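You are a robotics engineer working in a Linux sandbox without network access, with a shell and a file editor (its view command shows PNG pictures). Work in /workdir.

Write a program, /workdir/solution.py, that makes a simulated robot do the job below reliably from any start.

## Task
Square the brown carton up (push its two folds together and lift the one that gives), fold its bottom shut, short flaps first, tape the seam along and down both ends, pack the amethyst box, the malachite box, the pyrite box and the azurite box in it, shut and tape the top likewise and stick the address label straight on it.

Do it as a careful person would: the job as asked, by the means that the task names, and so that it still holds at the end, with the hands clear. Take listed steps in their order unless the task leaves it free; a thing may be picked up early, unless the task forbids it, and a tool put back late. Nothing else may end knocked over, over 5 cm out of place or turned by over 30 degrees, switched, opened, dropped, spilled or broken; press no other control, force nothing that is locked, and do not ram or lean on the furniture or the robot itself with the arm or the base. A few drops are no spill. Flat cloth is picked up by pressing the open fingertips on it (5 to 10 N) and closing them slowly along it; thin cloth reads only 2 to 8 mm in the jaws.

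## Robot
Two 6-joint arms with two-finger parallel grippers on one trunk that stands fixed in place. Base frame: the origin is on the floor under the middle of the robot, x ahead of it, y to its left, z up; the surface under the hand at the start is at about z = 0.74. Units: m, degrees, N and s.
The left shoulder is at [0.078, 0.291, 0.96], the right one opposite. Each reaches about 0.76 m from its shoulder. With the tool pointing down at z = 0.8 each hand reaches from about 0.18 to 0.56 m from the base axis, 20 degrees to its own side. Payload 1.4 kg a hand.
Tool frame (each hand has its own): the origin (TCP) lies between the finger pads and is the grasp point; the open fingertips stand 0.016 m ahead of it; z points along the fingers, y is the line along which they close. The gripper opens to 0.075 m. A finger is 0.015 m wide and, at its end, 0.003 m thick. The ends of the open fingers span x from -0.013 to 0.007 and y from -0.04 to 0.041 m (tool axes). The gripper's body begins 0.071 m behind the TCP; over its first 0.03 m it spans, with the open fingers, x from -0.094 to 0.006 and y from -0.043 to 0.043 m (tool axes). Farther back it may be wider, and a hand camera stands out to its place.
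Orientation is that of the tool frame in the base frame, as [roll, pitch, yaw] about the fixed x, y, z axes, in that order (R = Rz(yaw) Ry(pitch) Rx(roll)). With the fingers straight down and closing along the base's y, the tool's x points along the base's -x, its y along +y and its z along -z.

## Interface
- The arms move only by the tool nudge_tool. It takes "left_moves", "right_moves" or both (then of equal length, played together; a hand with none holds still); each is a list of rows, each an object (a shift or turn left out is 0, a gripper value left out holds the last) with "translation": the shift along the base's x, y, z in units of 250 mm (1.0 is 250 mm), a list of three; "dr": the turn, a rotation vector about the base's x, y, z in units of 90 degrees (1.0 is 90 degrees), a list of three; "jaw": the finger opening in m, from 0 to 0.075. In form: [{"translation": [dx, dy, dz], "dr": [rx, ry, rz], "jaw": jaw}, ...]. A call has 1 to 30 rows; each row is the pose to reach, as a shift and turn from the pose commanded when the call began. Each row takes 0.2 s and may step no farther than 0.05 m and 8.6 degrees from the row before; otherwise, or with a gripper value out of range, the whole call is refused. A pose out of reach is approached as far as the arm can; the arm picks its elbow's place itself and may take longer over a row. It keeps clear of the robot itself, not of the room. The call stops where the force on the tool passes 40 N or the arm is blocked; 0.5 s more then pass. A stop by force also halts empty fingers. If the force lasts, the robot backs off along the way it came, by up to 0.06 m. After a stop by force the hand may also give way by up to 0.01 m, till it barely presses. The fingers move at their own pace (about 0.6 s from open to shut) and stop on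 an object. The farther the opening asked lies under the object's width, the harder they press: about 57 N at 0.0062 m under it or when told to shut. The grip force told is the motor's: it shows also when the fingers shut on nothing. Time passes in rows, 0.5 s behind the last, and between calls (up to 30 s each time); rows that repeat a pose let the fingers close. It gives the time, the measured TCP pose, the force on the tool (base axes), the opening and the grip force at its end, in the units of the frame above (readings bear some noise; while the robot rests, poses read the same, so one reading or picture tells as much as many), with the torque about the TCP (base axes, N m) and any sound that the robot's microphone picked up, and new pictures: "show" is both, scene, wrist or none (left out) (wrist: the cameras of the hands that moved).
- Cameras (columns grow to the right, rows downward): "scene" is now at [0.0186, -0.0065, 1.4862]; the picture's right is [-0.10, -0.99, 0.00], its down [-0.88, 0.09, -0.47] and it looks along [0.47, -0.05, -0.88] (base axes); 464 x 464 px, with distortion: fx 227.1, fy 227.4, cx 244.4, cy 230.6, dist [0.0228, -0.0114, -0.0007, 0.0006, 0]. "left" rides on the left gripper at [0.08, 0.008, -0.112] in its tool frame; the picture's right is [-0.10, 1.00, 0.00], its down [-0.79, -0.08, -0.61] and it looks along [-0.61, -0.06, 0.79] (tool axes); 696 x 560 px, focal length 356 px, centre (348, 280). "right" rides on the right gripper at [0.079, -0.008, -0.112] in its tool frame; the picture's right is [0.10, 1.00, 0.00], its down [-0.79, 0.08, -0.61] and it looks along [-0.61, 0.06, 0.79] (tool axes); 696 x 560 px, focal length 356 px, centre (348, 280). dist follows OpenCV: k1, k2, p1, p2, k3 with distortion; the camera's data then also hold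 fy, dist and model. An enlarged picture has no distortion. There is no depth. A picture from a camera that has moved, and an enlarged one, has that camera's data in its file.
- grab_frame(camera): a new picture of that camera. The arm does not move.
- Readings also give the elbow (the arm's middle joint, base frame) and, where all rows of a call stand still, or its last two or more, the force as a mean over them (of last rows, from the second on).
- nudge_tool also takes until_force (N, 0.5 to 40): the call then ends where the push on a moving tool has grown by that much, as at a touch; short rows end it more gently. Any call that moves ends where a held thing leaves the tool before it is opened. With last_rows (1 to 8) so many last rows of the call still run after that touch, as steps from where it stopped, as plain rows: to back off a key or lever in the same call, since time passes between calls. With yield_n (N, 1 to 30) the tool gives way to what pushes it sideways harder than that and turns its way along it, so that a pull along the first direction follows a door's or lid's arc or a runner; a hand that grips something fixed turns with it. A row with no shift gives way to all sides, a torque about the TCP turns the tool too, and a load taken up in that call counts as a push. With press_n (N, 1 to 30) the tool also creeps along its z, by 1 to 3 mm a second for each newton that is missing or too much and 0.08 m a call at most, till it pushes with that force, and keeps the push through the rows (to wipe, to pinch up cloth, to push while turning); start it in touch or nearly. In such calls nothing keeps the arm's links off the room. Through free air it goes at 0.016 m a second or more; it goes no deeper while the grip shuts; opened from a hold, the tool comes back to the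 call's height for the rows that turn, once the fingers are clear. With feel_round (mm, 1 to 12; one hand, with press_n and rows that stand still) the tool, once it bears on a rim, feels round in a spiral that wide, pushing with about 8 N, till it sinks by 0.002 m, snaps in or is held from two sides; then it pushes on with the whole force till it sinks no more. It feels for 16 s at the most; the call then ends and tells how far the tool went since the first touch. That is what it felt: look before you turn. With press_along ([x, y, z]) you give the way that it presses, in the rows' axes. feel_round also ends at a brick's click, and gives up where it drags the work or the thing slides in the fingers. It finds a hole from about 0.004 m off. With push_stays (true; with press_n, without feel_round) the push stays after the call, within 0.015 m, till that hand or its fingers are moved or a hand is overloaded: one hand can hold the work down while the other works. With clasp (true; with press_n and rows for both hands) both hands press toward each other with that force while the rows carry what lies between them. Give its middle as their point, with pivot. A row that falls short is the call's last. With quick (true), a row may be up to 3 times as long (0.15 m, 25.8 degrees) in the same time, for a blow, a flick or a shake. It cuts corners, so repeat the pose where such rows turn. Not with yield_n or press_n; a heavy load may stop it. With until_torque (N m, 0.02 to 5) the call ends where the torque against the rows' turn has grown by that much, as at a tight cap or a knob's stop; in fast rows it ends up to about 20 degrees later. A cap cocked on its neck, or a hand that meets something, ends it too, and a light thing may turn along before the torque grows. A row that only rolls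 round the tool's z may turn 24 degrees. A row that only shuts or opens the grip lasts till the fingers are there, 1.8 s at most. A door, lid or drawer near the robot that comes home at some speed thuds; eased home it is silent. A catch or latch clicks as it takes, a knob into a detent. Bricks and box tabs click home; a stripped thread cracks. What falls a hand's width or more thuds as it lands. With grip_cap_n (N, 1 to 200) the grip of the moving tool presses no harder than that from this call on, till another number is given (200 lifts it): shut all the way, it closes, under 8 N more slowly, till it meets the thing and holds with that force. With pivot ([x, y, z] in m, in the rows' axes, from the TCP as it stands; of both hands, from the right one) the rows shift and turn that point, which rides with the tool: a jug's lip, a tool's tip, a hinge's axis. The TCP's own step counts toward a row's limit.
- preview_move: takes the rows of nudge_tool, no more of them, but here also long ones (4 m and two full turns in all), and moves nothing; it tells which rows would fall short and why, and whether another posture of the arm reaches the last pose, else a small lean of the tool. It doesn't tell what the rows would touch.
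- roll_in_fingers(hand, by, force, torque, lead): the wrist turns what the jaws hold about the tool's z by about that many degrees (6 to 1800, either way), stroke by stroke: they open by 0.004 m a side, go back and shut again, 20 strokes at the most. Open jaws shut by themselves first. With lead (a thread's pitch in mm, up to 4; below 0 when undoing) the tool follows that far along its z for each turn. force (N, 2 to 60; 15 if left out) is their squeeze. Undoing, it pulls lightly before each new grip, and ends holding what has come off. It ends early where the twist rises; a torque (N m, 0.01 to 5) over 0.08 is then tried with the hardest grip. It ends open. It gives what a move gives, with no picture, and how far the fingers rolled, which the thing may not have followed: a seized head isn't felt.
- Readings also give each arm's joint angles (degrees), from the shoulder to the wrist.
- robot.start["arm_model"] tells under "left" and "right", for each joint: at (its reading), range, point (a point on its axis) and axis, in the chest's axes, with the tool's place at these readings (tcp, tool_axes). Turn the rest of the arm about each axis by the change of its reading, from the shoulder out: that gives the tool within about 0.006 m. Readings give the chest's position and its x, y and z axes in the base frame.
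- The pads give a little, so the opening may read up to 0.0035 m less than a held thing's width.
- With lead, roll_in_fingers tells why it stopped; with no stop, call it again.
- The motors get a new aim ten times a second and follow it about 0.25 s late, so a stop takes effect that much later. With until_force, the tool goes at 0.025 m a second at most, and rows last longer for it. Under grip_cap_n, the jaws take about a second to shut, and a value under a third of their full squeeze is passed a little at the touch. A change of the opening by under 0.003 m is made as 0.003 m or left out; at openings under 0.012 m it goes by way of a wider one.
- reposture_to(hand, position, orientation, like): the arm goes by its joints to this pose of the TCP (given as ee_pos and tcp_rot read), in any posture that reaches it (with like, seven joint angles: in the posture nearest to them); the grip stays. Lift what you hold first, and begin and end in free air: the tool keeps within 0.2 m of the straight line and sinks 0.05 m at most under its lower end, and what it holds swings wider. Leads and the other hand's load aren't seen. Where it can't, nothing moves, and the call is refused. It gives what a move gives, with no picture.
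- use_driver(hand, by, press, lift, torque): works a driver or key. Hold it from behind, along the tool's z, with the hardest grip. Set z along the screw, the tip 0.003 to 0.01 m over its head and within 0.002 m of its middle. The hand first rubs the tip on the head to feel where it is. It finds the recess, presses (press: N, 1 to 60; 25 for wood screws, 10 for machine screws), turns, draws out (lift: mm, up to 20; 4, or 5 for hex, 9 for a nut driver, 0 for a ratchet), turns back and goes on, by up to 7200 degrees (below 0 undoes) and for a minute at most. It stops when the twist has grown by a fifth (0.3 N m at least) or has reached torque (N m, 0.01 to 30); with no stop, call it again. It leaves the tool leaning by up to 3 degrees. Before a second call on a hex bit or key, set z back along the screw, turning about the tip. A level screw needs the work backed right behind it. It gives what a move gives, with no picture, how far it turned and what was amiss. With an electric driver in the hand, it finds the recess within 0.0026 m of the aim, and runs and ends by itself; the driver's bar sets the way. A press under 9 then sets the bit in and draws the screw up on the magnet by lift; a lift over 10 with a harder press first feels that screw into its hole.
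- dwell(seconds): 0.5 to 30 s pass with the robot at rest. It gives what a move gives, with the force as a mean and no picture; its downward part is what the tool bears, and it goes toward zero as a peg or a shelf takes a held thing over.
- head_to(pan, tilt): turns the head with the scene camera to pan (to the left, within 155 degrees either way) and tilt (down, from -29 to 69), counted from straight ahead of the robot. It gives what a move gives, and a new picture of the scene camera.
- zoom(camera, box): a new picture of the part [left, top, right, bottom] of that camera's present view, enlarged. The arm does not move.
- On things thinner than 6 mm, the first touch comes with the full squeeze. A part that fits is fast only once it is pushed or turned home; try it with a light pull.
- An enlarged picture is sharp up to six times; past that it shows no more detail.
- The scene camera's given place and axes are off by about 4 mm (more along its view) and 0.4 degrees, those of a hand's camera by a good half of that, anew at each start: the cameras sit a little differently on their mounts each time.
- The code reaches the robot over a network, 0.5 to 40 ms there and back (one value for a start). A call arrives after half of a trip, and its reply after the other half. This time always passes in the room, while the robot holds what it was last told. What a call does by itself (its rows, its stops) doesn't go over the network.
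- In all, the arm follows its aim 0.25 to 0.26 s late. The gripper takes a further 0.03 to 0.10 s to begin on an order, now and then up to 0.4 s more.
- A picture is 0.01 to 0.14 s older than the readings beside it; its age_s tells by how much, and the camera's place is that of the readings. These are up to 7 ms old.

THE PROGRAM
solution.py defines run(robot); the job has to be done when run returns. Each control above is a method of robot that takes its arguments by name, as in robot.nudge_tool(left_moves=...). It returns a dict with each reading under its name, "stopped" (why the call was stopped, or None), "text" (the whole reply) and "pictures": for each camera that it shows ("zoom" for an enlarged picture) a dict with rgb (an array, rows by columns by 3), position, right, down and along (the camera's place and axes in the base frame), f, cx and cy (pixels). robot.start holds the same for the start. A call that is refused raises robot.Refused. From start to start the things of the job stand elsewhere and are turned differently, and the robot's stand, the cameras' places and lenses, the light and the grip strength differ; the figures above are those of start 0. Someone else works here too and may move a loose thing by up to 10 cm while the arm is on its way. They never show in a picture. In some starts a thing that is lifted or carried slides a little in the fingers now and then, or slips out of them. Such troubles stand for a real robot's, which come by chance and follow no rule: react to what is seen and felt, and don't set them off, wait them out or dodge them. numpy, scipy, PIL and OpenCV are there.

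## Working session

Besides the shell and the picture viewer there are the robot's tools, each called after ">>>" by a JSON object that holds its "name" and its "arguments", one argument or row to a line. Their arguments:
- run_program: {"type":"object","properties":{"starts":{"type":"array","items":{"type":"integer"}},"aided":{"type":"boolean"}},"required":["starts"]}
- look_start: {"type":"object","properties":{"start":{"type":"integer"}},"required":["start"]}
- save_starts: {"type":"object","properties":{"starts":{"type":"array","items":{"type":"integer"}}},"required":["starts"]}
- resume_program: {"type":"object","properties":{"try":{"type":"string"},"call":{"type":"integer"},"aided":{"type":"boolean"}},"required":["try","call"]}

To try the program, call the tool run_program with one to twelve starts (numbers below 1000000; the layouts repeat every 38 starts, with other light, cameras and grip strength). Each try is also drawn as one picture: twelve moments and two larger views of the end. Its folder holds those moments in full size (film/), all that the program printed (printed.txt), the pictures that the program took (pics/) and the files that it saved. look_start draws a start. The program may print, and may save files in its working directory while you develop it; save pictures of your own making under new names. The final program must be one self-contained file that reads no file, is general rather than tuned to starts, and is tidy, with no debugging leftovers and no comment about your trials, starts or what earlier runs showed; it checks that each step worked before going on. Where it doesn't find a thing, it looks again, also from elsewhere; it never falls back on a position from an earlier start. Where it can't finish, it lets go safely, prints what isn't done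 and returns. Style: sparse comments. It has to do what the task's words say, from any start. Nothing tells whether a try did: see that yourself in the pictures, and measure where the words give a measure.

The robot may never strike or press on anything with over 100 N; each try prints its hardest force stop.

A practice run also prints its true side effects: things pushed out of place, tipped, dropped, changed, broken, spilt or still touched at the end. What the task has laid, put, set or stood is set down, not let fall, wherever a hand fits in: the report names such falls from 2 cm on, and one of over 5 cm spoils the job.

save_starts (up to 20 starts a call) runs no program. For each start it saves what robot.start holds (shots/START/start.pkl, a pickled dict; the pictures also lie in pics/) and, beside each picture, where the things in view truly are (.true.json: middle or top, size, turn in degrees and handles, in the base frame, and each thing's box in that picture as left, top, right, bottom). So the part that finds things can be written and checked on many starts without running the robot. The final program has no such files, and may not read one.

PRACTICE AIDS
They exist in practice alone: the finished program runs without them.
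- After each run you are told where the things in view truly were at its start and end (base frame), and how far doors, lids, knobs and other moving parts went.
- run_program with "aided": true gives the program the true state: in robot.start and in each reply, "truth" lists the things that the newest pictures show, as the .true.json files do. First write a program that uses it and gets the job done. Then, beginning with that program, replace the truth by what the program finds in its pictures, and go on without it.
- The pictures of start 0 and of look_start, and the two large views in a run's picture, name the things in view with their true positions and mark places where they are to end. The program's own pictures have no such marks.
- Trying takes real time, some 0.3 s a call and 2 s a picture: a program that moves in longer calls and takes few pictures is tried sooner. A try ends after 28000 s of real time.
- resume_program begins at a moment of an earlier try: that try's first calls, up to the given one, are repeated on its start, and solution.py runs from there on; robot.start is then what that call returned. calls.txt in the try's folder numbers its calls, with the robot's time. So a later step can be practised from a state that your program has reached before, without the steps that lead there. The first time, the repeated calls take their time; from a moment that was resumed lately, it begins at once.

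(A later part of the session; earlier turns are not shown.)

```bash
cd /workdir && cat src/d_eye.py
```

```text
# ------------------------------------------------------------------ vision

SAG = 0.012


class Picture:
    """An undistorted picture; shade holds balls (middles, radii) that may hide things in it."""

    def __init__(self, data, shade=None):
        self.eye = vec(*data['position'])
        self.axes = np.array([data['right'], data['down'], data['along']], float)
        self.f, self.cx, self.cy = data['f'], data['cx'], data['cy']
        self.rgb = data['rgb'].astype(np.float32)
        self.shade = shade
        self.slopes = {}
        log = np.log(cv2.GaussianBlur(self.rgb, (0, 0), 0.8) + 4)
        red, yellow, light = log[..., 0] - log[..., 1], log[..., 1] - log[..., 2], log[..., 1]
        wood = (red > 0.04) & (red < 0.4) & (yellow > 0.17) & (yellow < 0.62) & (light > 3.8)
        wood = wood if wood.mean() > 0.02 else light > 0
        # Wood and card set the white balance: grey things come out at 0, 0.
        self.red = red - np.median(red[wood]) + 0.19
        self.yellow = yellow - np.median(yellow[wood]) + 0.35
        self.light = light - np.median(light[wood])

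    def pixel(self, P):
        d = (np.asarray(P) - self.eye) @ self.axes.T
        z = np.maximum(d[..., 2], 1e-3)
        return np.stack([self.cx + self.f * d[..., 0] / z, self.cy + self.f * d[..., 1] / z], axis=-1)

    def point(self, pixels, z):
        pixels = np.asarray(pixels, float)
        u, v = (pixels[..., 0] - self.cx) / self.f, (pixels[..., 1] - self.cy) / self.f
        ray = np.stack([u, v, np.ones_like(u)], axis=-1) @ self.axes
        return self.eye + ray * ((z - self.eye[2]) / np.minimum(ray[..., 2], -1e-3))[..., None]

    def scale(self, P):
        return self.f / max((np.asarray(P) - self.eye) @ self.axes[2], 0.05)

    def sample(self, image, P):
        uv = self.pixel(P).astype(np.float32)
        flat = uv.reshape(-1, uv.shape[-2], 2)
        out = np.concatenate([cv2.remap(image, flat[i:i + 30000], None, cv2.INTER_LINEAR) for i in range(0, len(flat), 30000)])
        return out.reshape(uv.shape[:-1] + image.shape[2:])

    def shows(self, P, parts=()):
        """Which points are inside the picture and hidden neither by the arms nor by these cuboids."""
        uv = self.pixel(P)
        seen = (uv > 3).all(axis=1) & (uv < np.array(self.rgb.shape[1::-1]) - 4).all(axis=1)
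        sight = self.eye - P
        if self.shade is not None:
            middles, radii = self.shade
            d = middles[None] - P[:, None]
            t = np.clip(np.einsum('nmk,nk->nm', d, sight) / (sight ** 2).sum(axis=1)[:, None], 0, 1)
            seen &= (np.linalg.norm(d - t[..., None] * sight[:, None], axis=2) > radii).all(axis=1)
        for centre, half, R in parts:
            start, way, half = (P - centre) @ R, sight @ R + 1e-12, np.maximum(half - 0.0004, 1e-5)
            t0, t1 = (-half - start) / way, (half - start) / way
            seen &= np.maximum(np.minimum(t0, t1).max(axis=1), 0) >= np.maximum(t0, t1).min(axis=1)
        return seen

    def edges(self, blur):
        """The colour structure tensor, scaled so that a step of any width reads as its height."""
        blur = round(max(blur, 0.7) * 2) / 2
        if blur not in self.slopes:
            tones = np.dstack([self.light, 0.8 * self.yellow, 2.5 * (self.red - 0.45 * self.yellow)]).astype(np.float32)
            tones = cv2.GaussianBlur(tones, (0, 0), blur) * np.float32(2.5 * np.hypot(blur, 1.1))
            gy, gx = np.gradient(tones, axis=(0, 1))
            self.slopes[blur] = np.dstack([(gx * gx).sum(axis=2), (gx * gy).sum(axis=2), (gy * gy).sum(axis=2)])
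        return self.slopes[blur]

    def mask(self, colour):
        r, y, light = self.red, self.yellow, self.light
        return {'amethyst': lambda: (y < -0.16) & (r > 0.06),
                'azurite': lambda: (y < -0.2) & (r < -0.08) & (r < -0.25 * y - 0.16),
                'malachite': lambda: (r < -0.18) & (y > 0.06),
                'pyrite': lambda: (y > 0.52) & (r > -0.1) & (r < 0.3 * y),
                'red': lambda: (r > 0.5) & (y < 0.4 * r),
                'white': lambda: (np.hypot(r, y) < 0.15) & (light > -0.15)}[colour]()


def blobs(mask, least):
    contours = cv2.findContours(mask.astype(np.uint8), cv2.RETR_EXTERNAL, cv2.CHAIN_APPROX_NONE)[0]
    return [c[:, 0] for c in contours if len(c) >= least]


def footprint(pic, outline, z):
    """Middle, yaw, length and width of the least rectangle round an outline that lies at this height."""
    (x, y), (a, b), yaw = cv2.minAreaRect(pic.point(outline, z)[:, :2].astype(np.float32) * 1000)
    return vec(x, y, 0) / 1000, wrap(yaw + 90 * (b > a), 180), max(a, b) / 1000, min(a, b) / 1000


def cuboid_edges(centre, half, R):
    corners = centre + (CORNERS * half) @ R.T
    return [(corners[i], corners[j]) for i, j in itertools.combinations(range(8), 2)
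            if np.abs(CORNERS[i] - CORNERS[j]).sum() == 2 and np.linalg.norm(corners[i] - corners[j]) > 0.006]


def dots(lines, pitch):
    """Points along the lines, and the direction at each."""
    points, ways = [], []
    for p, q in lines:
        n = max(1, round(np.linalg.norm(q - p) / pitch))
        points.append(p + np.outer((np.arange(n) + 0.5) / n, q - p))
        ways.append(np.tile(unit(q - p), (n, 1)))
    return np.vstack(points), np.vstack(ways)


def outline(pic, thing, pitch):
    """Dots on those edges of a thing that the picture can show, in the thing's own axes."""
    points, ways = dots([e for part in thing.parts() for e in cuboid_edges(*part)] + thing.marks(), pitch)
    seen = pic.shows(thing.place(points), [(thing.place(c), half, rot(UP, thing.yaw) @ R) for c, half, R in thing.solids()])
    return points[seen], ways[seen]


def evidence(pic, P, ways, blur, shifts):
    """For each shift, how well (0 to 1) the picture has edges along the ways at the points."""
    along = pic.pixel(P + ways * 0.002) - pic.pixel(P)
    tx, ty = (along / np.linalg.norm(along, axis=1, keepdims=True)).T
    J = pic.sample(pic.edges(blur * pic.scale(P.mean(axis=0))), P[None] + shifts[:, None])
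    across = J[..., 0] * ty * ty - 2 * J[..., 1] * tx * ty + J[..., 2] * tx * tx
    step = np.sqrt(np.maximum(across - 2 * (J[..., 0] + J[..., 2] - across), 0))
    return (step / (step + 0.1)).mean(axis=1)


def fit(pic, thing, reach=0.012, swing=6.0, rise=0.0):
    """Shifts and turns a thing till its edges match the picture; gives it with its score."""
    size = max(np.linalg.norm(half[:2]) for _, half, _ in thing.bulk())
    score = 0.0
    for step in (size / 30, size / 80, size / 250):
        points, ways = outline(pic, thing, size / 12)
        if len(points) < 12:
            return thing, 0.0
        turn = np.degrees(step / size) * 1.3
        line, lift, yaws = (np.arange(-np.ceil(a / b), np.ceil(a / b) + 0.5) * b
                            for a, b in ((reach, step), (rise, step * 2), (swing, turn)))
        shifts = np.stack(np.meshgrid(line, line, lift), axis=-1).reshape(-1, 3)
        scores = np.array([evidence(pic, thing.centre + points @ rot(UP, thing.yaw + a).T,
                                    ways @ rot(UP, thing.yaw + a).T, step * 0.7, shifts) for a in yaws])
        i, j = np.unravel_index(scores.argmax(), scores.shape)
        thing, score = replace(thing, centre=thing.centre + shifts[j], yaw=thing.yaw + yaws[i]), scores[i, j]
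        reach, swing, rise = step * 1.2, turn * 1.2, rise and step * 2
    return thing, score


def fit_tilted(pic, thing, pivot):
    """Refines a fit for one point of the thing, allowing for a camera that is not tilted as it reads."""
    points, ways = outline(pic, thing, 0.004)

    def misfit(x, blur):
        R = rot(UP, thing.yaw) @ from_rotvec(np.radians(x[3:]))
        return -evidence(pic, thing.place(pivot) + x[:3] / 1000 + (points - pivot) @ R.T, ways @ R.T, blur / 1000, np.zeros((1, 3)))[0]
    x = np.zeros(6)
    for blur in (1.5, 0.7, 0.7, 0.3):
        x = minimize(misfit, x, (blur,), 'Nelder-Mead', options={'initial_simplex': x + np.eye(7, 6) * 2 * blur}).x
    return replace(thing, centre=thing.place(pivot) + x[:3] / 1000 - rot(UP, thing.yaw + x[5]) @ pivot, yaw=thing.yaw + x[5])


def best_fit(tries, least):
    thing, score = max(tries, key=lambda t: t[1], default=(None, 0))
    return thing if score >= least else None


def on_table(P):
    return 0.12 < P[0] < 0.8 and -0.8 < P[1] < 0.62


def find_table_edge(pic, behind):
    """How far ahead the table begins: the first change of tone all across, coming from `behind`."""
    xs, ys = np.arange(behind, 0.15, -0.003), np.linspace(-0.24, 0.3, 45)
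    tones, steps = np.dstack([pic.light, pic.yellow, 2 * pic.red]).astype(np.float32), []
    for slope in (-0.02, 0, 0.02):
        tone = pic.sample(tones, np.stack(np.broadcast_arrays(xs[:, None] + ys * slope, ys, TABLE), axis=-1))
        change = [np.median(part, axis=1) for part in np.split(tone[4:] - tone[:-4], 3, axis=1)]
        steps.append(np.linalg.norm(change, axis=2).min(axis=0))
    return next((x - 0.01 for x, step in zip(xs, np.max(steps, axis=0)) if step > 0.12), xs[-1])


def find_flat(pics):
    """The flat carton, by the two dark slots between its upper flaps."""
    tries = []
    for pic in pics:
        size = int(0.011 * pic.scale((0.4, -0.15, TABLE))) | 1
        dark = cv2.morphologyEx(pic.light, cv2.MORPH_BLACKHAT, np.ones((size, size), np.uint8))
        for slot in blobs((dark > 0.3) & (pic.yellow > 0.15), 30):
            middle, yaw, length, width = footprint(pic, slot, TABLE + 0.011)
            if 0.04 < length < 0.085 and width < 0.012 and on_table(middle):
                for end, turned in itertools.product((1, -1), (False, True)):
                    centre = middle - rot(UP, yaw) @ vec(0.082 * end, -0.035 if turned else 0.035, 0)
                    tries.append(fit(pic, Carton(centre, yaw, 'flat', turned), 0.012, 4))
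    return best_fit(tries, 0.4)


def shows_box(pic, name, box, blocks=()):
    """Whether the lid has its colour there, as far as it can be seen."""
    lid = box.place(dots(rectangle(0.028, 0.019, TABLE + BOX[2]), 0.008)[0])
    seen = lid[pic.shows(lid, blocks)]
    return len(seen) <= 8 or pic.sample(cv2.dilate(pic.mask(name).astype(np.float32), np.ones((7, 7))), seen).mean() > 0.6


def find_box(pics, name):
    tries = []
    for pic in pics:
        lid = cv2.morphologyEx(pic.mask(name).astype(np.uint8), cv2.MORPH_CLOSE, np.ones((5, 5), np.uint8))
        for blob in blobs(lid, 60):
            middle, yaw, length, width = footprint(pic, blob, TABLE + BOX[2] - 0.004)
            if 0.045 < length < 0.095 and 0.03 < width < 0.075 and on_table(middle):
                tries += [(pic, fit(pic, Box(middle, yaw + a), 0.009, 14)) for a in ((0, 90) if length < width * 1.15 else (0,))]
    return best_fit([(box, score * (1 if shows_box(pic, name, box) else 0.75)) for pic, (box, score) in tries], 0.45)


def find_label(pics, z=LABEL_Z):
    tries = []
    for pic in pics:
        size = int(0.018 * pic.scale((0.55, 0.15, LABEL_Z))) | 1
        kernel = cv2.getStructuringElement(cv2.MORPH_ELLIPSE, (size, size))
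        paper = np.zeros(pic.light.shape, np.uint8)
        cv2.fillPoly(paper, blobs(pic.mask('white'), 60), 1)
        for blob in blobs(cv2.morphologyEx(paper, cv2.MORPH_OPEN, kernel), 60):
            middle, yaw, length, width = footprint(pic, blob, z)
            if abs(length - LABEL[0]) < 0.02 and abs(width - LABEL[1]) < 0.03 and on_table(middle):
                tries.append(fit(pic, Label(level(middle, z - LABEL_Z), yaw), 0.012, 6))
    return best_fit(tries, 0.5)


def find_gun(pics):
    """The tape gun: flat, by its red hub and its red handle; else by its handle and the best match of its outline."""
    handle, tries = dots(rectangle(0.05, 0.005, 0.008), 0.01)[0] + HANDLE, []
    reds = [(pic, cv2.morphologyEx(pic.mask('red').astype(np.float32), cv2.MORPH_OPEN, np.ones((7, 7), np.uint8))) for pic in pics]
    for pic, red in reds:
        for blob in blobs(red, 60):
            hub, _, length, width = footprint(pic, blob, 0.795)
            if 0.055 < width and length < 0.09 and on_table(hub):
                guns = [Gun(hub - rot(UP, yaw) @ ROLL, yaw) for yaw in range(-180, 180, 2)]
                covers = [pic.sample(red, gun.at(handle)).mean() for gun in guns]
                if max(covers) > 0.7:
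                    tries.append(fit(pic, guns[np.argmax(covers)], 0.006, 7))
    for pic, red in reds if best_fit(tries, 0.62) is None else []:
        for blob, lie, sign in itertools.product(blobs(red, 60), RESTING, (1, -1)):
            middle, yaw, length, width = footprint(pic, blob, 0.768)
            if 0.06 < length < 0.2 and width < 0.065 and on_table(middle):
                ends = {s: Gun(np.zeros(3), 0, lie).local(HANDLE + EX * 0.06 * s) for s in (-1, 1)}
                tail, neck = (pic.point(pic.pixel(level(middle + heading(yaw) * sign * s * (length / 2 - 0.008), 0.768)), end[2])
                              for s, end in ends.items())
                yaw = np.degrees(np.arctan2(*(neck - tail)[1::-1]))
                gun, score = fit(pic, Gun(level(tail - rot(UP, yaw) @ ends[-1]), yaw, lie), 0.03, 20)
                tries.append((gun, score * (0.5 + 0.5 * pic.shows(gun.at(dots(circle(ROLL, 0.055), 1)[0])).mean())))
    return best_fit(tries, 0.45)


def find_tip(pic, P, R):
    """The tip of the dark, closed fingers that are thought to end at P."""
    size = int(0.003 * pic.scale(P)) | 1
    grey = (pic.light < -0.1) & (np.abs(pic.yellow) < 0.19) & (np.abs(pic.red) < 0.12)
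    dark = cv2.morphologyEx(grey.astype(np.uint8), cv2.MORPH_OPEN, np.ones((size, size), np.uint8))
    way = unit(pic.pixel(P + R[:, 2] * 0.01) - pic.pixel(P))
    fingers = max(blobs(dark, 60), default=None,
                  key=lambda blob: cv2.pointPolygonTest(blob, tuple(pic.pixel(P - R[:, 2] * 0.06).astype(np.float32)), True))
    if fingers is None:
        return None
    fingers = fingers[np.linalg.norm(fingers - pic.pixel(P), axis=1) < 0.04 * pic.scale(P)]
    end = fingers[fingers @ way > np.max(fingers @ way, initial=-1e9) - 0.003 * pic.scale(P)]
    seen = pic.point(end.mean(axis=0), P[2] - SAG) if len(end) else None
    return seen if seen is not None and apart(seen, P) < 0.03 else None


def find_roller(pic, P):
    """The black end of the gun's roller, which is thought to be at P."""
    size = int(0.004 * pic.scale(P)) | 1
    black = (pic.light < -0.8) & (np.abs(pic.yellow) < 0.22) & (np.abs(pic.red) < 0.2)
    black = cv2.morphologyEx(black.astype(np.uint8), cv2.MORPH_OPEN, np.ones((size, size), np.uint8))
    spots = [pic.point(cv2.minEnclosingCircle(blob)[0], P[2]) for blob in blobs(black, 12)
             if cv2.minEnclosingCircle(blob)[1] < 0.018 * pic.scale(P)]
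    seen = min(spots, key=lambda spot: apart(spot, P), default=None)
    return seen if seen is not None and apart(seen, P) < 0.06 else None


def roughness(pic, grain):
    """High (up to 1) on the corrugated edges of card."""
    fine = np.abs(pic.light - cv2.GaussianBlur(pic.light, (0, 0), grain))
    return cv2.GaussianBlur(fine / (fine + 0.15), (0, 0), 0.8 * grain)


def flap_stands(pic, carton, k):
    """Whether the corrugated edge of an upper flap shows where it would if that stood up."""
    rough, scores = roughness(pic, 2), []
    for angle in range(-12, 22 if k in (NEAR, FAR) else 40, 2):
        middle, half, R = replace(carton, flaps=(angle,) * 4).parts()[3 * k + 1]
        rim = carton.place(middle + R[:, 2] * half[2] + np.outer(np.linspace(-0.9, 0.9, 21), R[:, 0] * half[0]))
        scores.append(np.median(pic.sample(rough, rim)))
    print('   rim', k, round(float(max(scores)), 2))
    return max(scores) > 0.38


def lies_inside(pic, carton, name):
    """Whether the box's colour shows over the floor of the open carton."""
    grid = np.stack(np.meshgrid(np.arange(-0.068, 0.069, 0.003), np.arange(-0.1, 0.101, 0.003), TABLE + 0.042), axis=-1)
    floor = replace(carton, centre=level(carton.centre)).place(grid.reshape(-1, 3))
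    return pic.sample(pic.mask(name).astype(np.float32), floor[pic.shows(floor)]).sum() > 12


def held_label_twist(pic, P, yaw):
    """How far the label that is held at P is turned from this yaw, if its edge in the fingers shows."""
    paper = cv2.morphologyEx(pic.mask('white').astype(np.uint8), cv2.MORPH_OPEN, np.ones((3, 3), np.uint8))
    for blob in sorted(blobs(paper, 100), key=cv2.contourArea, reverse=True):
        x, y, _ = ((pic.point(blob, P[2] - SAG) - P) @ rot(UP, yaw)).T
        a, b = np.argmax(y - 2 * x), np.argmax(-y - 2 * x)
        print('   blob', mm((x.mean(), y.mean(), np.ptp(x), np.ptp(y))), mm((x[a], y[a], x[b], y[b])))
        if apart((x.mean(), y.mean()), (0.03, 0)) < 0.06 and min(np.ptp(x), np.ptp(y)) > 0.025:
            whole = abs(y[a] - y[b] - LABEL[1]) < 0.015 and abs(x[a] + x[b] + 0.03) < 0.06
            return np.degrees(np.arctan2(x[b] - x[a], y[a] - y[b])) * whole
    return 0.0


def fit_rim(pic, carton):
    """Shifts and turns the open carton till the corrugated edges of its flaps match a close picture."""
    rough = roughness(pic, 3)
    points = dots(rectangle(WIDTH / 2, LENGTH / 2, carton.hinge + FLAP - 0.002), 0.008)[0]
    points = points[pic.shows(carton.place(points))]
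    if len(points) < 25:
        return carton, 0.0
    for step, count in ((0.003, 7), (0.001, 3)):
        line, yaws = np.arange(-count, count + 1) * step, carton.yaw + np.arange(-4, 5) * step * 600
        shifts = np.stack(np.meshgrid(line, line, np.arange(-3, 4) * step * 1.5), axis=-1).reshape(-1, 3)
        scores = np.array([pic.sample(rough, carton.centre + points @ rot(UP, a).T + shifts[:, None]).mean(axis=1) for a in yaws])
        i, j = np.unravel_index(scores.argmax(), scores.shape)
        carton = replace(carton, centre=carton.centre + shifts[j], yaw=yaws[i])
    return carton, scores[i, j]


def seam_is_taped(pic, carton, places):
    """Whether the seam is more orange than the card beside it at all these places."""
    def tone(right, lines):
        return np.median(pic.sample(pic.red + pic.yellow, np.array([carton.at(right, ahead, 0.002) for ahead in lines])))
    print('   seam', *[round(float(tone(right, np.linspace(-0.012, 0.012, 8)) - tone(right, (-0.05, -0.04, 0.04, 0.05))), 2) for right in places])
    return all(tone(right, np.linspace(-0.012, 0.012, 8)) > tone(right, (-0.05, -0.04, 0.04, 0.05)) + 0.12 for right in places)


def wall_is_taped(pic, carton):
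    """Whether the tape runs well down the right end wall, from where the picture shows its upper edge."""
    depths, lines = np.arange(-0.03, 0.1, 0.002), np.arange(-0.06, 0.061, 0.004)
    wall = np.array([[carton.at(LENGTH / 2 + 0.002, ahead, -depth) for ahead in lines] for depth in depths])
    tone, light = pic.sample(pic.red + pic.yellow, wall), pic.sample(pic.light, wall)
    middle = max(range(9, 22), key=lambda i: tone[15:45, i - 5:i + 6].sum())
    beside = [middle - 9, middle - 8, middle + 8, middle + 9]
    edge = 2 + np.abs(light[3:29, beside] - light[1:27, beside]).sum(axis=1).argmax()
    taped = np.median(tone[:, middle - 3:middle + 4], axis=1) > np.median(tone[edge + 4:edge + 25, beside]) + 0.15
    print('   wall', round(lines[middle], 3), round(depths[edge], 3), ''.join('#' if t else '.' for t in taped[edge:]))
    run = max(re.finditer('1+|$', ''.join(map(str, taped.astype(int)))), key=lambda found: len(found[0]))
    return run.start() <= edge + 9 and run.end() > max(edge, run.start()) + 20


def fit_carton(pic, guess, wide):
    ranges = ((0.004, 3), (0.025, 12), (0.11, 45))[:2 + wide]
    carton, score = max((fit(pic, guess, reach, swing) for reach, swing in ranges), key=lambda t: t[1])
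    if guess.stance != 'upright' and guess.flaps[NEAR] < 30:
        for skews, reach, swing in ((np.arange(-24, 25, 8), 0.008, 8), (np.arange(-3, 4, 3), 0.003, 2)):
            carton, score = max((fit(pic, replace(carton, skew=carton.skew + a), reach, swing) for a in skews), key=lambda t: t[1])
    return replace(carton, yaw=wrap(carton.yaw, 180)), score
```

```bash
cd /workdir && cat src/f_open.py
```

```text
# ------------------------------------------------------ opening the carton

class Folds:
    """Fingertips at both folds of the flat carton.

    It only gives to a push between its two layers. At the fold that stays, closed tips on the table meet that
    height; at the other, the hand leans with its fingers a little apart, one on the table and one at the fold.
    """
    JAW = 0.012

    def __init__(self, bot, carton, along, lean=26):
        self.bot, self.carton, self.along, self.lean = bot, carton, along, lean
        self.stay, self.lift = ('right', 'left') if carton.turned else ('left', 'right')
        self.side = SIDE[self.stay]
        self.across = carton.right * self.side
        self.foot = carton.place((along, 0, TABLE)) - self.across * 0.175
        self.at = {self.stay: vec(-0.003, -0.003 * self.side, 0.016), self.lift: vec(-0.003, (self.JAW / 2 + 0.003) * self.side, 0.016)}
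        self.floor = {self.stay: 0.003, self.lift: 0.008}

    def points(self, angle, out=0.0):
        fold = self.foot + self.across * (0.21 + 0.14 * cos(angle) + out) + UP * 0.14 * sin(angle)
        return {self.stay: self.foot - self.across * out + UP * self.floor[self.stay], self.lift: fold + UP * self.floor[self.lift]}

    def pose(self, hand, P, side, force):
        return self.bot.pose(hand, P, down(self.carton.yaw, 0, -side * SIDE[hand]), self.JAW * (hand == self.lift), self.at[hand], force)

    def goal(self, angle, force=0.0, out=0.0, up=0.0, bear=0.0):
        P = self.points(angle, out)
        push = unit(P[self.stay] - P[self.lift]) * force - UP * bear * 0.6 * (angle == 0)
        return {self.stay: self.pose(self.stay, P[self.stay] + UP * up, np.interp(angle, (30, 80), (26, 34)), self.across * force - UP * bear),
                self.lift: self.pose(self.lift, P[self.lift] + UP * up, self.lean, push)}

    def corner(self, angle, force, up=0.0):
        """The lifting hand alone, bearing down on its fold once that is past square."""
        push = -(UP + self.across * 0.35 * (angle < 125)) * force
        return {self.lift: self.pose(self.lift, self.points(angle)[self.lift] + UP * up, np.interp(angle, (92, 125), (self.lean, 12)), push)}

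    def span(self):
        return np.linalg.norm(self.bot.point('left', self.at['left']) - self.bot.point('right', self.at['right']))

    def reach(self):
        return least_room(self.goal(0, out=0.02, up=0.04), self.goal(0, 8, bear=5), self.goal(6, 21, bear=5), self.goal(92, 4),
                          self.goal(92, out=0.025, up=0.02), self.corner(120, 6), self.corner(138, 6))


def between(a, b, t):
    return replace(a, centre=a.centre + (b.centre - a.centre) * t, yaw=a.yaw + (b.yaw - a.yaw) * t)


def opened(flat):
    return replace(flat, centre=flat.centre + flat.right * (0.07 if flat.turned else -0.07), stance='lying')


def plan_folds(job):
    """Where the flat is best opened, and the balls that fill the room which this takes."""
    bot, flat, stand = job.bot, job.carton, gun_stand(job)
    side = -1 if flat.turned else 1
    ideal = job.spot + vec(0.02, -0.03 - 0.07 * side, 0)
    rim = dots(rectangle(0.118, 0.177, TABLE + 0.005), 0.025)[0]
    leaning = np.array([(x, (0.18 + d) * side, TABLE + d) for x in np.linspace(-0.118, 0.118, 9) for d in (0.015, 0.033, 0.055, 0.075)])

    def rate(there, along):
        folds = Folds(bot, there, along)
        clasp = Clasp(opened(there).middle, there.yaw, -22 if there.centre[0] < 0.36 else -10).goal(bot, out=0.025, up=0.03)
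        card = np.vstack([between(flat, there, t).place(rim) for t in (0.35, 0.7, 1)] + [there.place(leaning)])
        middles, radii = bot.sweep(folds.goal(0, out=0.02))
        balls = np.vstack([middles, card]), np.r_[radii, np.full(len(card), -0.006)]
        reach = min(folds.reach(), least_room(clasp) + 4)
        label, gun, aside = (300 * max(0, 0.016 - gap(*balls, thing.blocks())) for thing in (job.label, job.gun, stand))
        cost = (sum(gap(*balls, box.blocks()) < 0.012 for box in job.boxes.values())
                + label + min(gun, 1.2 + aside) + 0.3 * max(0, 10 - reach) + max(0, 4 - reach)
                + 100 * max(0, job.table_from + 0.07 - min(there.centre[0], folds.foot[0] + 0.045))
                + 4 * apart(there.centre, ideal) + 0.01 * abs(there.yaw) + 3 * abs(along) + 0.4 * (there is not flat)
                + 12 * max(0, 0.36 - there.centre[0]))
        return cost, folds, balls
    places = [flat] + [replace(flat, centre=ideal + vec(x, y, 0), yaw=yaw) for x in np.arange(-0.08, 0.061, 0.02)
                       for y in np.arange(-0.1, 0.101, 0.02) for yaw in (-12, 0, 12)]
    return min((rate(there, along) for there in places for along in (-0.035, 0)), key=lambda r: r[0])[1:]


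def slide_flat(job, there, pull):
    """Closed fingertips press on the flat carton and draw it along, each with this force."""
    bot, flat = job.bot, job.carton
    spots = {h: vec(-0.03, 0.085 * s, TABLE + 0.013) for h, s in SIDE.items()}

    def on(carton, press=0.0, drag=0.0, up=0.0):
        goal = {}
        for h, s in SIDE.items():
            P, way = carton.place(spots[h]) + UP * up, there.place(spots[h]) - flat.place(spots[h])
            more = np.clip((apart(P, (0.06, 0.3 * s)) - 0.45) * 8, 0, 1)
            lean = np.interp(P[0], (0.29, 0.38), (-12, 8)) + 12 * more
            goal[h] = bot.pose(h, P, down(0, lean, -(22 + 6 * more) * s), 0, vec(0, 0, 0.016),
                               way / max(np.linalg.norm(way), 0.012) * drag - UP * press)
        return goal
    job.travel(on(flat, up=0.03))
    bot.settle(*HANDS)
    bot.go(on(flat), on(flat, 4), step=0.008)
    bot.go(*[on(between(flat, there, t), 4, pull) for t in np.linspace(0, 1, 5)], step=0.01)
    bot.go(on(there, 2), on(there), on(there, up=0.04), step=0.01)
    job.carton = there


def come_to_folds(job):
    """Makes room, slides the flat to its place and brings the hands over its folds."""
    for _ in range(5):
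        folds, balls = plan_folds(job)
        if gap(*balls, job.gun.blocks()) < min(0.012, gap(*balls, gun_stand(job).blocks()) - 0.004):
            move_gun(job, gun_stand(job))
            job.look_round()
        if clear_boxes(job, balls):
            continue
        for pull in (4, 4.5, 5.5):
            if job.carton.differs(folds.carton, 0.009, 4):
                slide_flat(job, folds.carton, pull)
            job.travel(folds.goal(0, out=0.02, up=0.06))
            job.bot.settle(*HANDS)
            job.carton, score = fit(job.look(level(job.carton.centre, 0.76), 0.55), job.carton, 0.04, 10)
            if score < 0.42 or not job.carton.differs(folds.carton, 0.011, 5):
                break
        found = Folds(job.bot, job.carton, folds.along, (26, 24, 28, 22, 27)[job.attempt % 5])
        print('   folds', mm(folds.carton.centre[:2]), round(folds.carton.yaw), round(folds.reach()), 'found', mm(job.carton.centre[:2]), round(job.carton.yaw), round(found.reach()))
        if score >= 0.42 and found.reach() > min(0, folds.reach() - 4) and job.boxes_stay():
            return found
        job.look_round()
    raise Trouble('there is no room to open the carton')


def push_open(job):
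    bot, folds = job.bot, come_to_folds(job)
    stay, lift = folds.stay, folds.lift

    def give_up(why, *angles):
        bot.go(*[folds.goal(a, 6, bear=2) for a in angles], folds.goal(0), folds.goal(0, out=0.015), step=0.012)
        raise Trouble(why)
    bot.go(folds.goal(0, out=0.02, up=0.012), hold=1)
    bot.go(folds.goal(0, out=0.02, up=-0.008), step=0.007)
    felt = {h: bot.point(h, folds.at[h])[2] - TABLE for h in HANDS}
    if any(felt[h] > folds.floor[h] + 0.007 + 0.002 * job.attempt for h in HANDS):
        raise Trouble('something lies under the fingers')
    folds.floor = felt
    bot.go(folds.goal(0, 2, bear=2.5), folds.goal(0, 5, bear=3), folds.goal(0, 8, bear=5), step=0.008)
    flat = folds.span()
    for angle, force, bear in ((5, 14, 5), (6, 20 + min(job.attempt, 3), 5), (16, 17, 4), (30, 12, 3), (45, 8, 2)):
        if folds.span() < 0.312 - 0.0005 * angle:
            give_up('a finger slipped off its fold')
        bot.go(folds.goal(angle, force, bear=bear), step=0.012, turn=4)
    if flat - folds.span() < 0.012:
        give_up('the carton did not open', 30, 15, 0)
    bot.go(*[folds.goal(angle, force, bear=2) for angle, force in ((60, 6), (75, 5), (92, 4))], step=0.012, turn=4)
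    job.expect(opened(job.carton))

    # Leaned well past square for a while, the creases spring back to square.
    corner = folds.corner
    bot.go(corner(94, 9), step=0.01, hold=2)
    bot.go({stay: folds.goal(92, out=0.012)[stay]}, {stay: folds.goal(92, out=0.025, up=0.05)[stay]})
    job.park(stay)
    bot.go(corner(105, 8), corner(120, 6), corner(132, 6), corner(138, 6), step=0.012)
    bot.wait(10)
    bot.go(corner(125, 3), corner(110, 0, 0.002), corner(95, 0, 0.004), corner(85, 0, 0.008), corner(80, 0, 0.05), step=0.012)


def square_up(job):
    if job.carton.stance == 'flat':
        push_open(job)
    job.park()
    job.see_carton()


@dataclass(frozen=True, eq=False)
class Clasp:
    """Closed fingertips on both end walls.

    pitch turns the hands about the line between them. The right one is set off by askew and the left one
    against it, so that their push shears the carton.
    """
    point: np.ndarray
    yaw: float
    pitch: float = 0.0
    askew: tuple = (0, 0, 0)

    def goal(self, bot, force=0.0, out=0.0, up=0.0, bear=0.0):
        goal, turn = {}, rot(UP, self.yaw)
        for h, s in SIDE.items():
            P = self.point + turn @ (EY * (LENGTH / 2 + 0.0025 + out) - self.askew) * s + UP * up
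            goal[h] = bot.pose(h, P, turn @ rot(EY, self.pitch) @ down(0, 0, -32 * s), 0, vec(0, -0.003 * s, 0.015),
                               turn @ EY * -s * force + UP * bear)
        return goal

    def reach(self, bot):
        return least_room(self.goal(bot, out=0.035, up=0.03), self.goal(bot, out=0.025), self.goal(bot, 3.5))


def best_pitch(bot, *cartons):
    return max((-14, -6, -22, 2, 10), key=lambda pitch: min(8, *(Clasp(each.middle, each.yaw, pitch).reach(bot) for each in cartons)))


def take_by_ends(job, grip, force, **how):
    """Clasps the carton at a point that is counted from its middle."""
    def clasp():
        return Clasp(job.carton.middle + rot(UP, job.carton.yaw) @ grip, job.carton.yaw, **how)
    bot = job.bot
    job.hover(lambda: clasp().goal(bot, out=0.025), 0.03)
    bot.go(clasp().goal(bot, out=0.02))
    bot.settle(*HANDS)
    bot.go(clasp().goal(bot), clasp().goal(bot, force), step=0.008)
    return clasp()


def let_go(bot, clasp):
    bot.go(clasp.goal(bot), clasp.goal(bot, out=0.025), step=0.01)
    bot.go(clasp.goal(bot, out=0.035, up=0.03))


def slide(job, moved, askew=(0, 0, 0)):
    pitch = best_pitch(job.bot, job.carton, moved)
    take_by_ends(job, np.zeros(3), 3, pitch=pitch, askew=askew)
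    job.expect(moved)
    there = Clasp(moved.middle, moved.yaw, pitch, askew)
    job.bot.go(there.goal(job.bot, 3), step=0.01, turn=3)
    let_go(job.bot, there)
    job.see_carton()


@dataclass(frozen=True, eq=False)
class Raising:
    """The left hand, come aslant, on the upper flap at the near end of the lying carton, which it stands up there."""
    lying: Carton
    there: Carton
    aslant: float
    LEAD = 25

    def stage(self, angle, up):
        """The carton's middle and turn. Up to the hand's own lead it rises on its edge; from there on it hangs free."""
        corner = vec(self.there.middle[2] - TABLE, 0, -(WIDTH + CARD) / 2)
        t = max(0, (angle - self.LEAD) / (90 - self.LEAD))
        tipped = self.lying.middle + rot(UP, self.lying.yaw) @ (corner - rot(EY, min(angle, self.LEAD)) @ corner)
        middle = level(tipped + (self.there.middle - tipped) * t, TABLE - (rot(EY, angle) @ corner)[2] + 0.02 + up)
        return middle, rot(UP, self.lying.yaw * (1 - t))

    def goal(self, bot, angle, up=0.0, back=0.0, jaw=None):
        middle, turn = self.stage(angle, up)
        R = turn @ rot(EY, max(angle, self.LEAD)) @ frame(heading(self.aslant), UP)
        return {'left': bot.pose('left', middle + turn @ rot(EY, angle) @ vec(-0.088, 0.025, WIDTH / 2) - R[:, 2] * back, R, jaw)}

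    def reach(self, bot):
        return least_room(self.goal(bot, 0, 0, 0.075, 0.07), self.goal(bot, 0, -0.012, 0, 0.07), self.goal(bot, 92, 0.016))

    def clearance(self, blocks):
        """How far the far end keeps from the blocks on its way; hanging, it trails the hand."""
        rim = np.array([(self.there.middle[2] - TABLE, y, z) for y in np.linspace(-0.108, 0.108, 9) for z in np.linspace(-0.073, 0.073, 7)])
        stages = [(angle, *self.stage(angle, -0.005)) for angle in (0, 25, 45, 60, 75, 90)]
        return gap(np.vstack([middle + rim @ (turn @ rot(EY, angle)).T + EX * 0.025 * (angle > 45) for angle, middle, turn in stages]), 0, blocks)


def best_raising(job, lying, stance):
    there = replace(lying, yaw=0, skew=0, stance=stance, flaps=UNFOLDED if stance == 'upright' else lying.flaps)
    others, plans = job.blocks(job.carton), []
    for aside in (0, 0.02, 0.04):
        raising = max((Raising(lying, replace(there, centre=job.spot - EY * aside), aslant) for aslant in (-45, -51, -57)),
                      key=lambda raising: min(raising.reach(job.bot), 12))
        if plans and raising.reach(job.bot) < 2:
            break
        plans.append(raising)
        if raising.clearance(others) > 0.03:
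            break
    return plans[-1]


def lying_place(job):
    """Where the carton can lie clear of the other things, and be stood up again."""
    rim, others = dots(rectangle(0.118, 0.108, LABEL_Z) + rectangle(0.118, 0.108, 0.76), 0.02)[0], job.blocks(job.carton)

    def cost(lying):
        raising = best_raising(job, lying, 'bottom up')
        return (0.5 * max(0, 3 - raising.reach(job.bot)) + 20 * apart(lying.centre, job.spot + EX * 0.025)
                + 300 * max(0, 0.015 - gap(lying.place(rim), 0, others)) + 150 * max(0, 0.025 - raising.clearance(others))
                + 300 * max(0, job.table_from + 0.135 - lying.centre[0]))
    return min((replace(job.carton, centre=job.spot + vec(x, y, 0), yaw=0, skew=0, stance='lying')
                for x in (0.015, 0.025, 0.035, 0.045, 0.055) for y in (0, -0.02, -0.04, -0.06)), key=cost)


def lay_down(job):
    """Tips the standing carton ahead on to its far wall.

    The wrists turn just as fast as it rises on its edge, so it is all one whether it turns with them or swings between
    the fingertips.
    """
    bot, force, there = job.bot, 3.5, replace(lying_place(job), turned=False)
    grip = vec(-0.028, 0, -0.007 if job.carton.flaps[NEAR] > 45 else 0.004)
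    end = there.middle + rot(EY, 90) @ grip
    edge = level(there.middle - EX * (WALL / 2 + FLAP), TABLE)

    def arc(angle):
        return edge + rot(EY, angle - 90) @ (end - edge)

    def utmost(point, yaw, pitches):
        fine = [p for p in pitches if least_room(Clasp(point, yaw, p).goal(bot, out=0.03, up=0.03)) > 4]
        return fine[0] if fine else pitches[-1]
    first = utmost(job.carton.middle + rot(UP, job.carton.yaw) @ grip, job.carton.yaw, np.arange(-39, -10, 3))
    turn = min(57, utmost(end, 0, np.arange(21, 0, -3)) - first)
    start = take_by_ends(job, grip, force, pitch=first)
    # With its heavy end swinging under, the shut carton may go all the way round.
    job.expect(there, *[replace(there, stance='upright', flaps=UNFOLDED)] * (there.flaps[NEAR] > 45))
    rise = [Clasp(level(start.point + (arc(46) - start.point) * t, arc(min(turn * t, 42))[2] + 0.01), start.yaw * (1 - t), first + turn * t)
            for t in np.linspace(0, 1, 9)[1:]]
    bot.go(*[clasp.goal(bot, force, bear=0.25) for clasp in rise], step=0.008, turn=4)
    roll = [Clasp(P, 0, first + turn) for P in (arc(46), arc(58), arc(72) - UP * 0.003, end + UP * 0.018, end - vec(0.025, 0, 0.003))]
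    for clasp in roll:
        bot.go(clasp.goal(bot, force, bear=-0.5), step=0.008)
    let_go(bot, roll[-1])
    job.recognise()
    if job.carton.stance == 'bottom up':
        raise Trouble('the carton did not tip over')


def raise_up(job, stance):
    """Stands the lying carton on its far end."""
    bot, lead = job.bot, Raising.LEAD
    raising = best_raising(job, job.carton, stance)
    if (raising.reach(bot) < 2 or raising.clearance(job.blocks(job.carton)) < 0.02) and job.carton.differs(lying_place(job), 0.012, 6):
        slide(job, lying_place(job))
        job.park('right')
        raising = best_raising(job, job.carton, stance)
    job.hover(lambda: replace(raising, lying=job.carton).goal(bot, 0, 0, 0.075, 0.07), 0)
    hold = functools.partial(replace(raising, lying=job.carton).goal, bot)
    bot.go(hold(0, -0.008, 0.05))
    bot.settle('left')
    bot.go(hold(0, -0.012), step=0.012)
    bot.grip('left', 0, rows=7, grip_cap_n=9)
    job.expect(raising.there)
    bot.go(hold(lead / 3), hold(lead * 2 / 3), hold(lead), step=0.008)
    if not 0.0005 < bot.grip('left', 0, grip_cap_n=30) < 0.008:
        raise Trouble('the flap is not in the fingers')
    for angles in ((lead, 40, 50), (60, 70), (80,)):
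        bot.go(*[hold(a, 0.016) for a in angles], step=0.01, turn=4)
    bot.go(hold(92, 0.006), hold(90, -0.018), step=0.006, turn=4, hold=1)
    if bot.lag('left')[2] > 0.025:
        # Its far edge has come to rest on something.
        aside = replace(raising.there, centre=raising.there.centre - vec(0.015, 0.025, 0))
        hold = functools.partial(replace(raising, lying=job.carton, there=aside).goal, bot)
        bot.go(hold(90, 0.075), hold(92, 0.006), hold(90, -0.018), step=0.008, hold=1)
    bot.go(hold(90, -0.018, jaw=0.03), hold=3)
    bot.go(hold(90, -0.012, 0.065), step=0.012)
    job.recognise()
    if job.carton.stance == 'lying':
        raise Trouble('the carton does not stand')


def stand_up(job):
    """A carton that lay with its bottom away from the robot needs two more quarter turns."""
    while job.carton.stance == 'lying' or job.carton.turned:
        if job.carton.stance == 'lying':
            raise_up(job, 'bottom up')
        else:
            lay_down(job)
    straighten(job)


def turn_upright(job):
    if job.carton.stance == 'bottom up':
        straighten(job)
        lay_down(job)
    if job.carton.stance == 'lying':
        raise_up(job, 'upright')


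def straighten(job, yaw=0.0, within=7.0):
    """Slides the standing carton back to the work spot, and square, where it has drifted."""
    for _ in range(3):
        skew = job.carton.skew
        if not job.carton.differs(Thing(job.spot, yaw), 0.018, within) and -5 < skew < 12:
            return
        askew = EX * (0.018 if skew < -3 else 0.005 * (job.carton.stance == 'bottom up' and skew < 6))
        slide(job, replace(job.carton, centre=job.spot, yaw=yaw, skew=0), askew)


def cheeks(bot, M, yaw, force=0.0, out=0.0):
    """Closed fingertips on both long walls, for any yaw from 0 to -180."""
    def through(*values):
        return np.interp(-yaw, (0, 90, 180), values)
    more = max(0, M[0] - 0.39) * 250
    axes = {'left': down(through(0, -10, 0), through(22, 18, 25 + more), through(-33, -35, -47)),
            'right': down(0, through(5 + more, 10, 22), 33)}
    return {h: bot.pose(h, M - heading(yaw) * SIDE[h] * (WIDTH / 2 + 0.008 + out) - UP * 0.018, axes[h], 0,
                        force=heading(yaw) * SIDE[h] * force) for h in HANDS}


def turn_round(job):
    """Turns the shut carton till its taped end is on the left."""
    bot = job.bot

    def taped_yaw():
        pic = job.see_carton()
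        return job.carton.yaw - 180 * (not seam_is_taped(pic, job.carton, (0.07, 0.09)))
    if job.attempt and wrap(taped_yaw() + 90) < -50:
        return straighten(job)
    yaw = wrap(taped_yaw() + 90) - 90 if job.attempt else job.carton.yaw
    job.hover(lambda: cheeks(bot, job.carton.at(), yaw + wrap(job.carton.yaw - yaw, 180), out=0.025), 0.045)
    M, yaw = job.carton.at(), yaw + wrap(job.carton.yaw - yaw, 180)
    there = level(job.spot, M[2])
    bot.go(cheeks(bot, M, yaw, out=0.025))
    bot.settle(*HANDS)
    job.carton = replace(job.carton, yaw=90)
    job.expect(replace(job.carton, centre=job.spot, yaw=2))
    bot.go(cheeks(bot, M, yaw), cheeks(bot, M, yaw, 3), step=0.012)
    bot.go(*[cheeks(bot, M + (there - M) * t, yaw + (-196 - yaw) * t, 3) for t in np.linspace(0, 1, 30)[1:]], turn=7)
    free = cheeks(bot, there, -196, out=0.02)
    bot.go(free, {h: raised(pose, 0.045) for h, pose in free.items()}, step=0.015)
    job.park()
    job.recognise()
    if abs(wrap(taped_yaw() + 180)) > 40:
        raise Trouble('the carton did not turn round')
    straighten(job)
```

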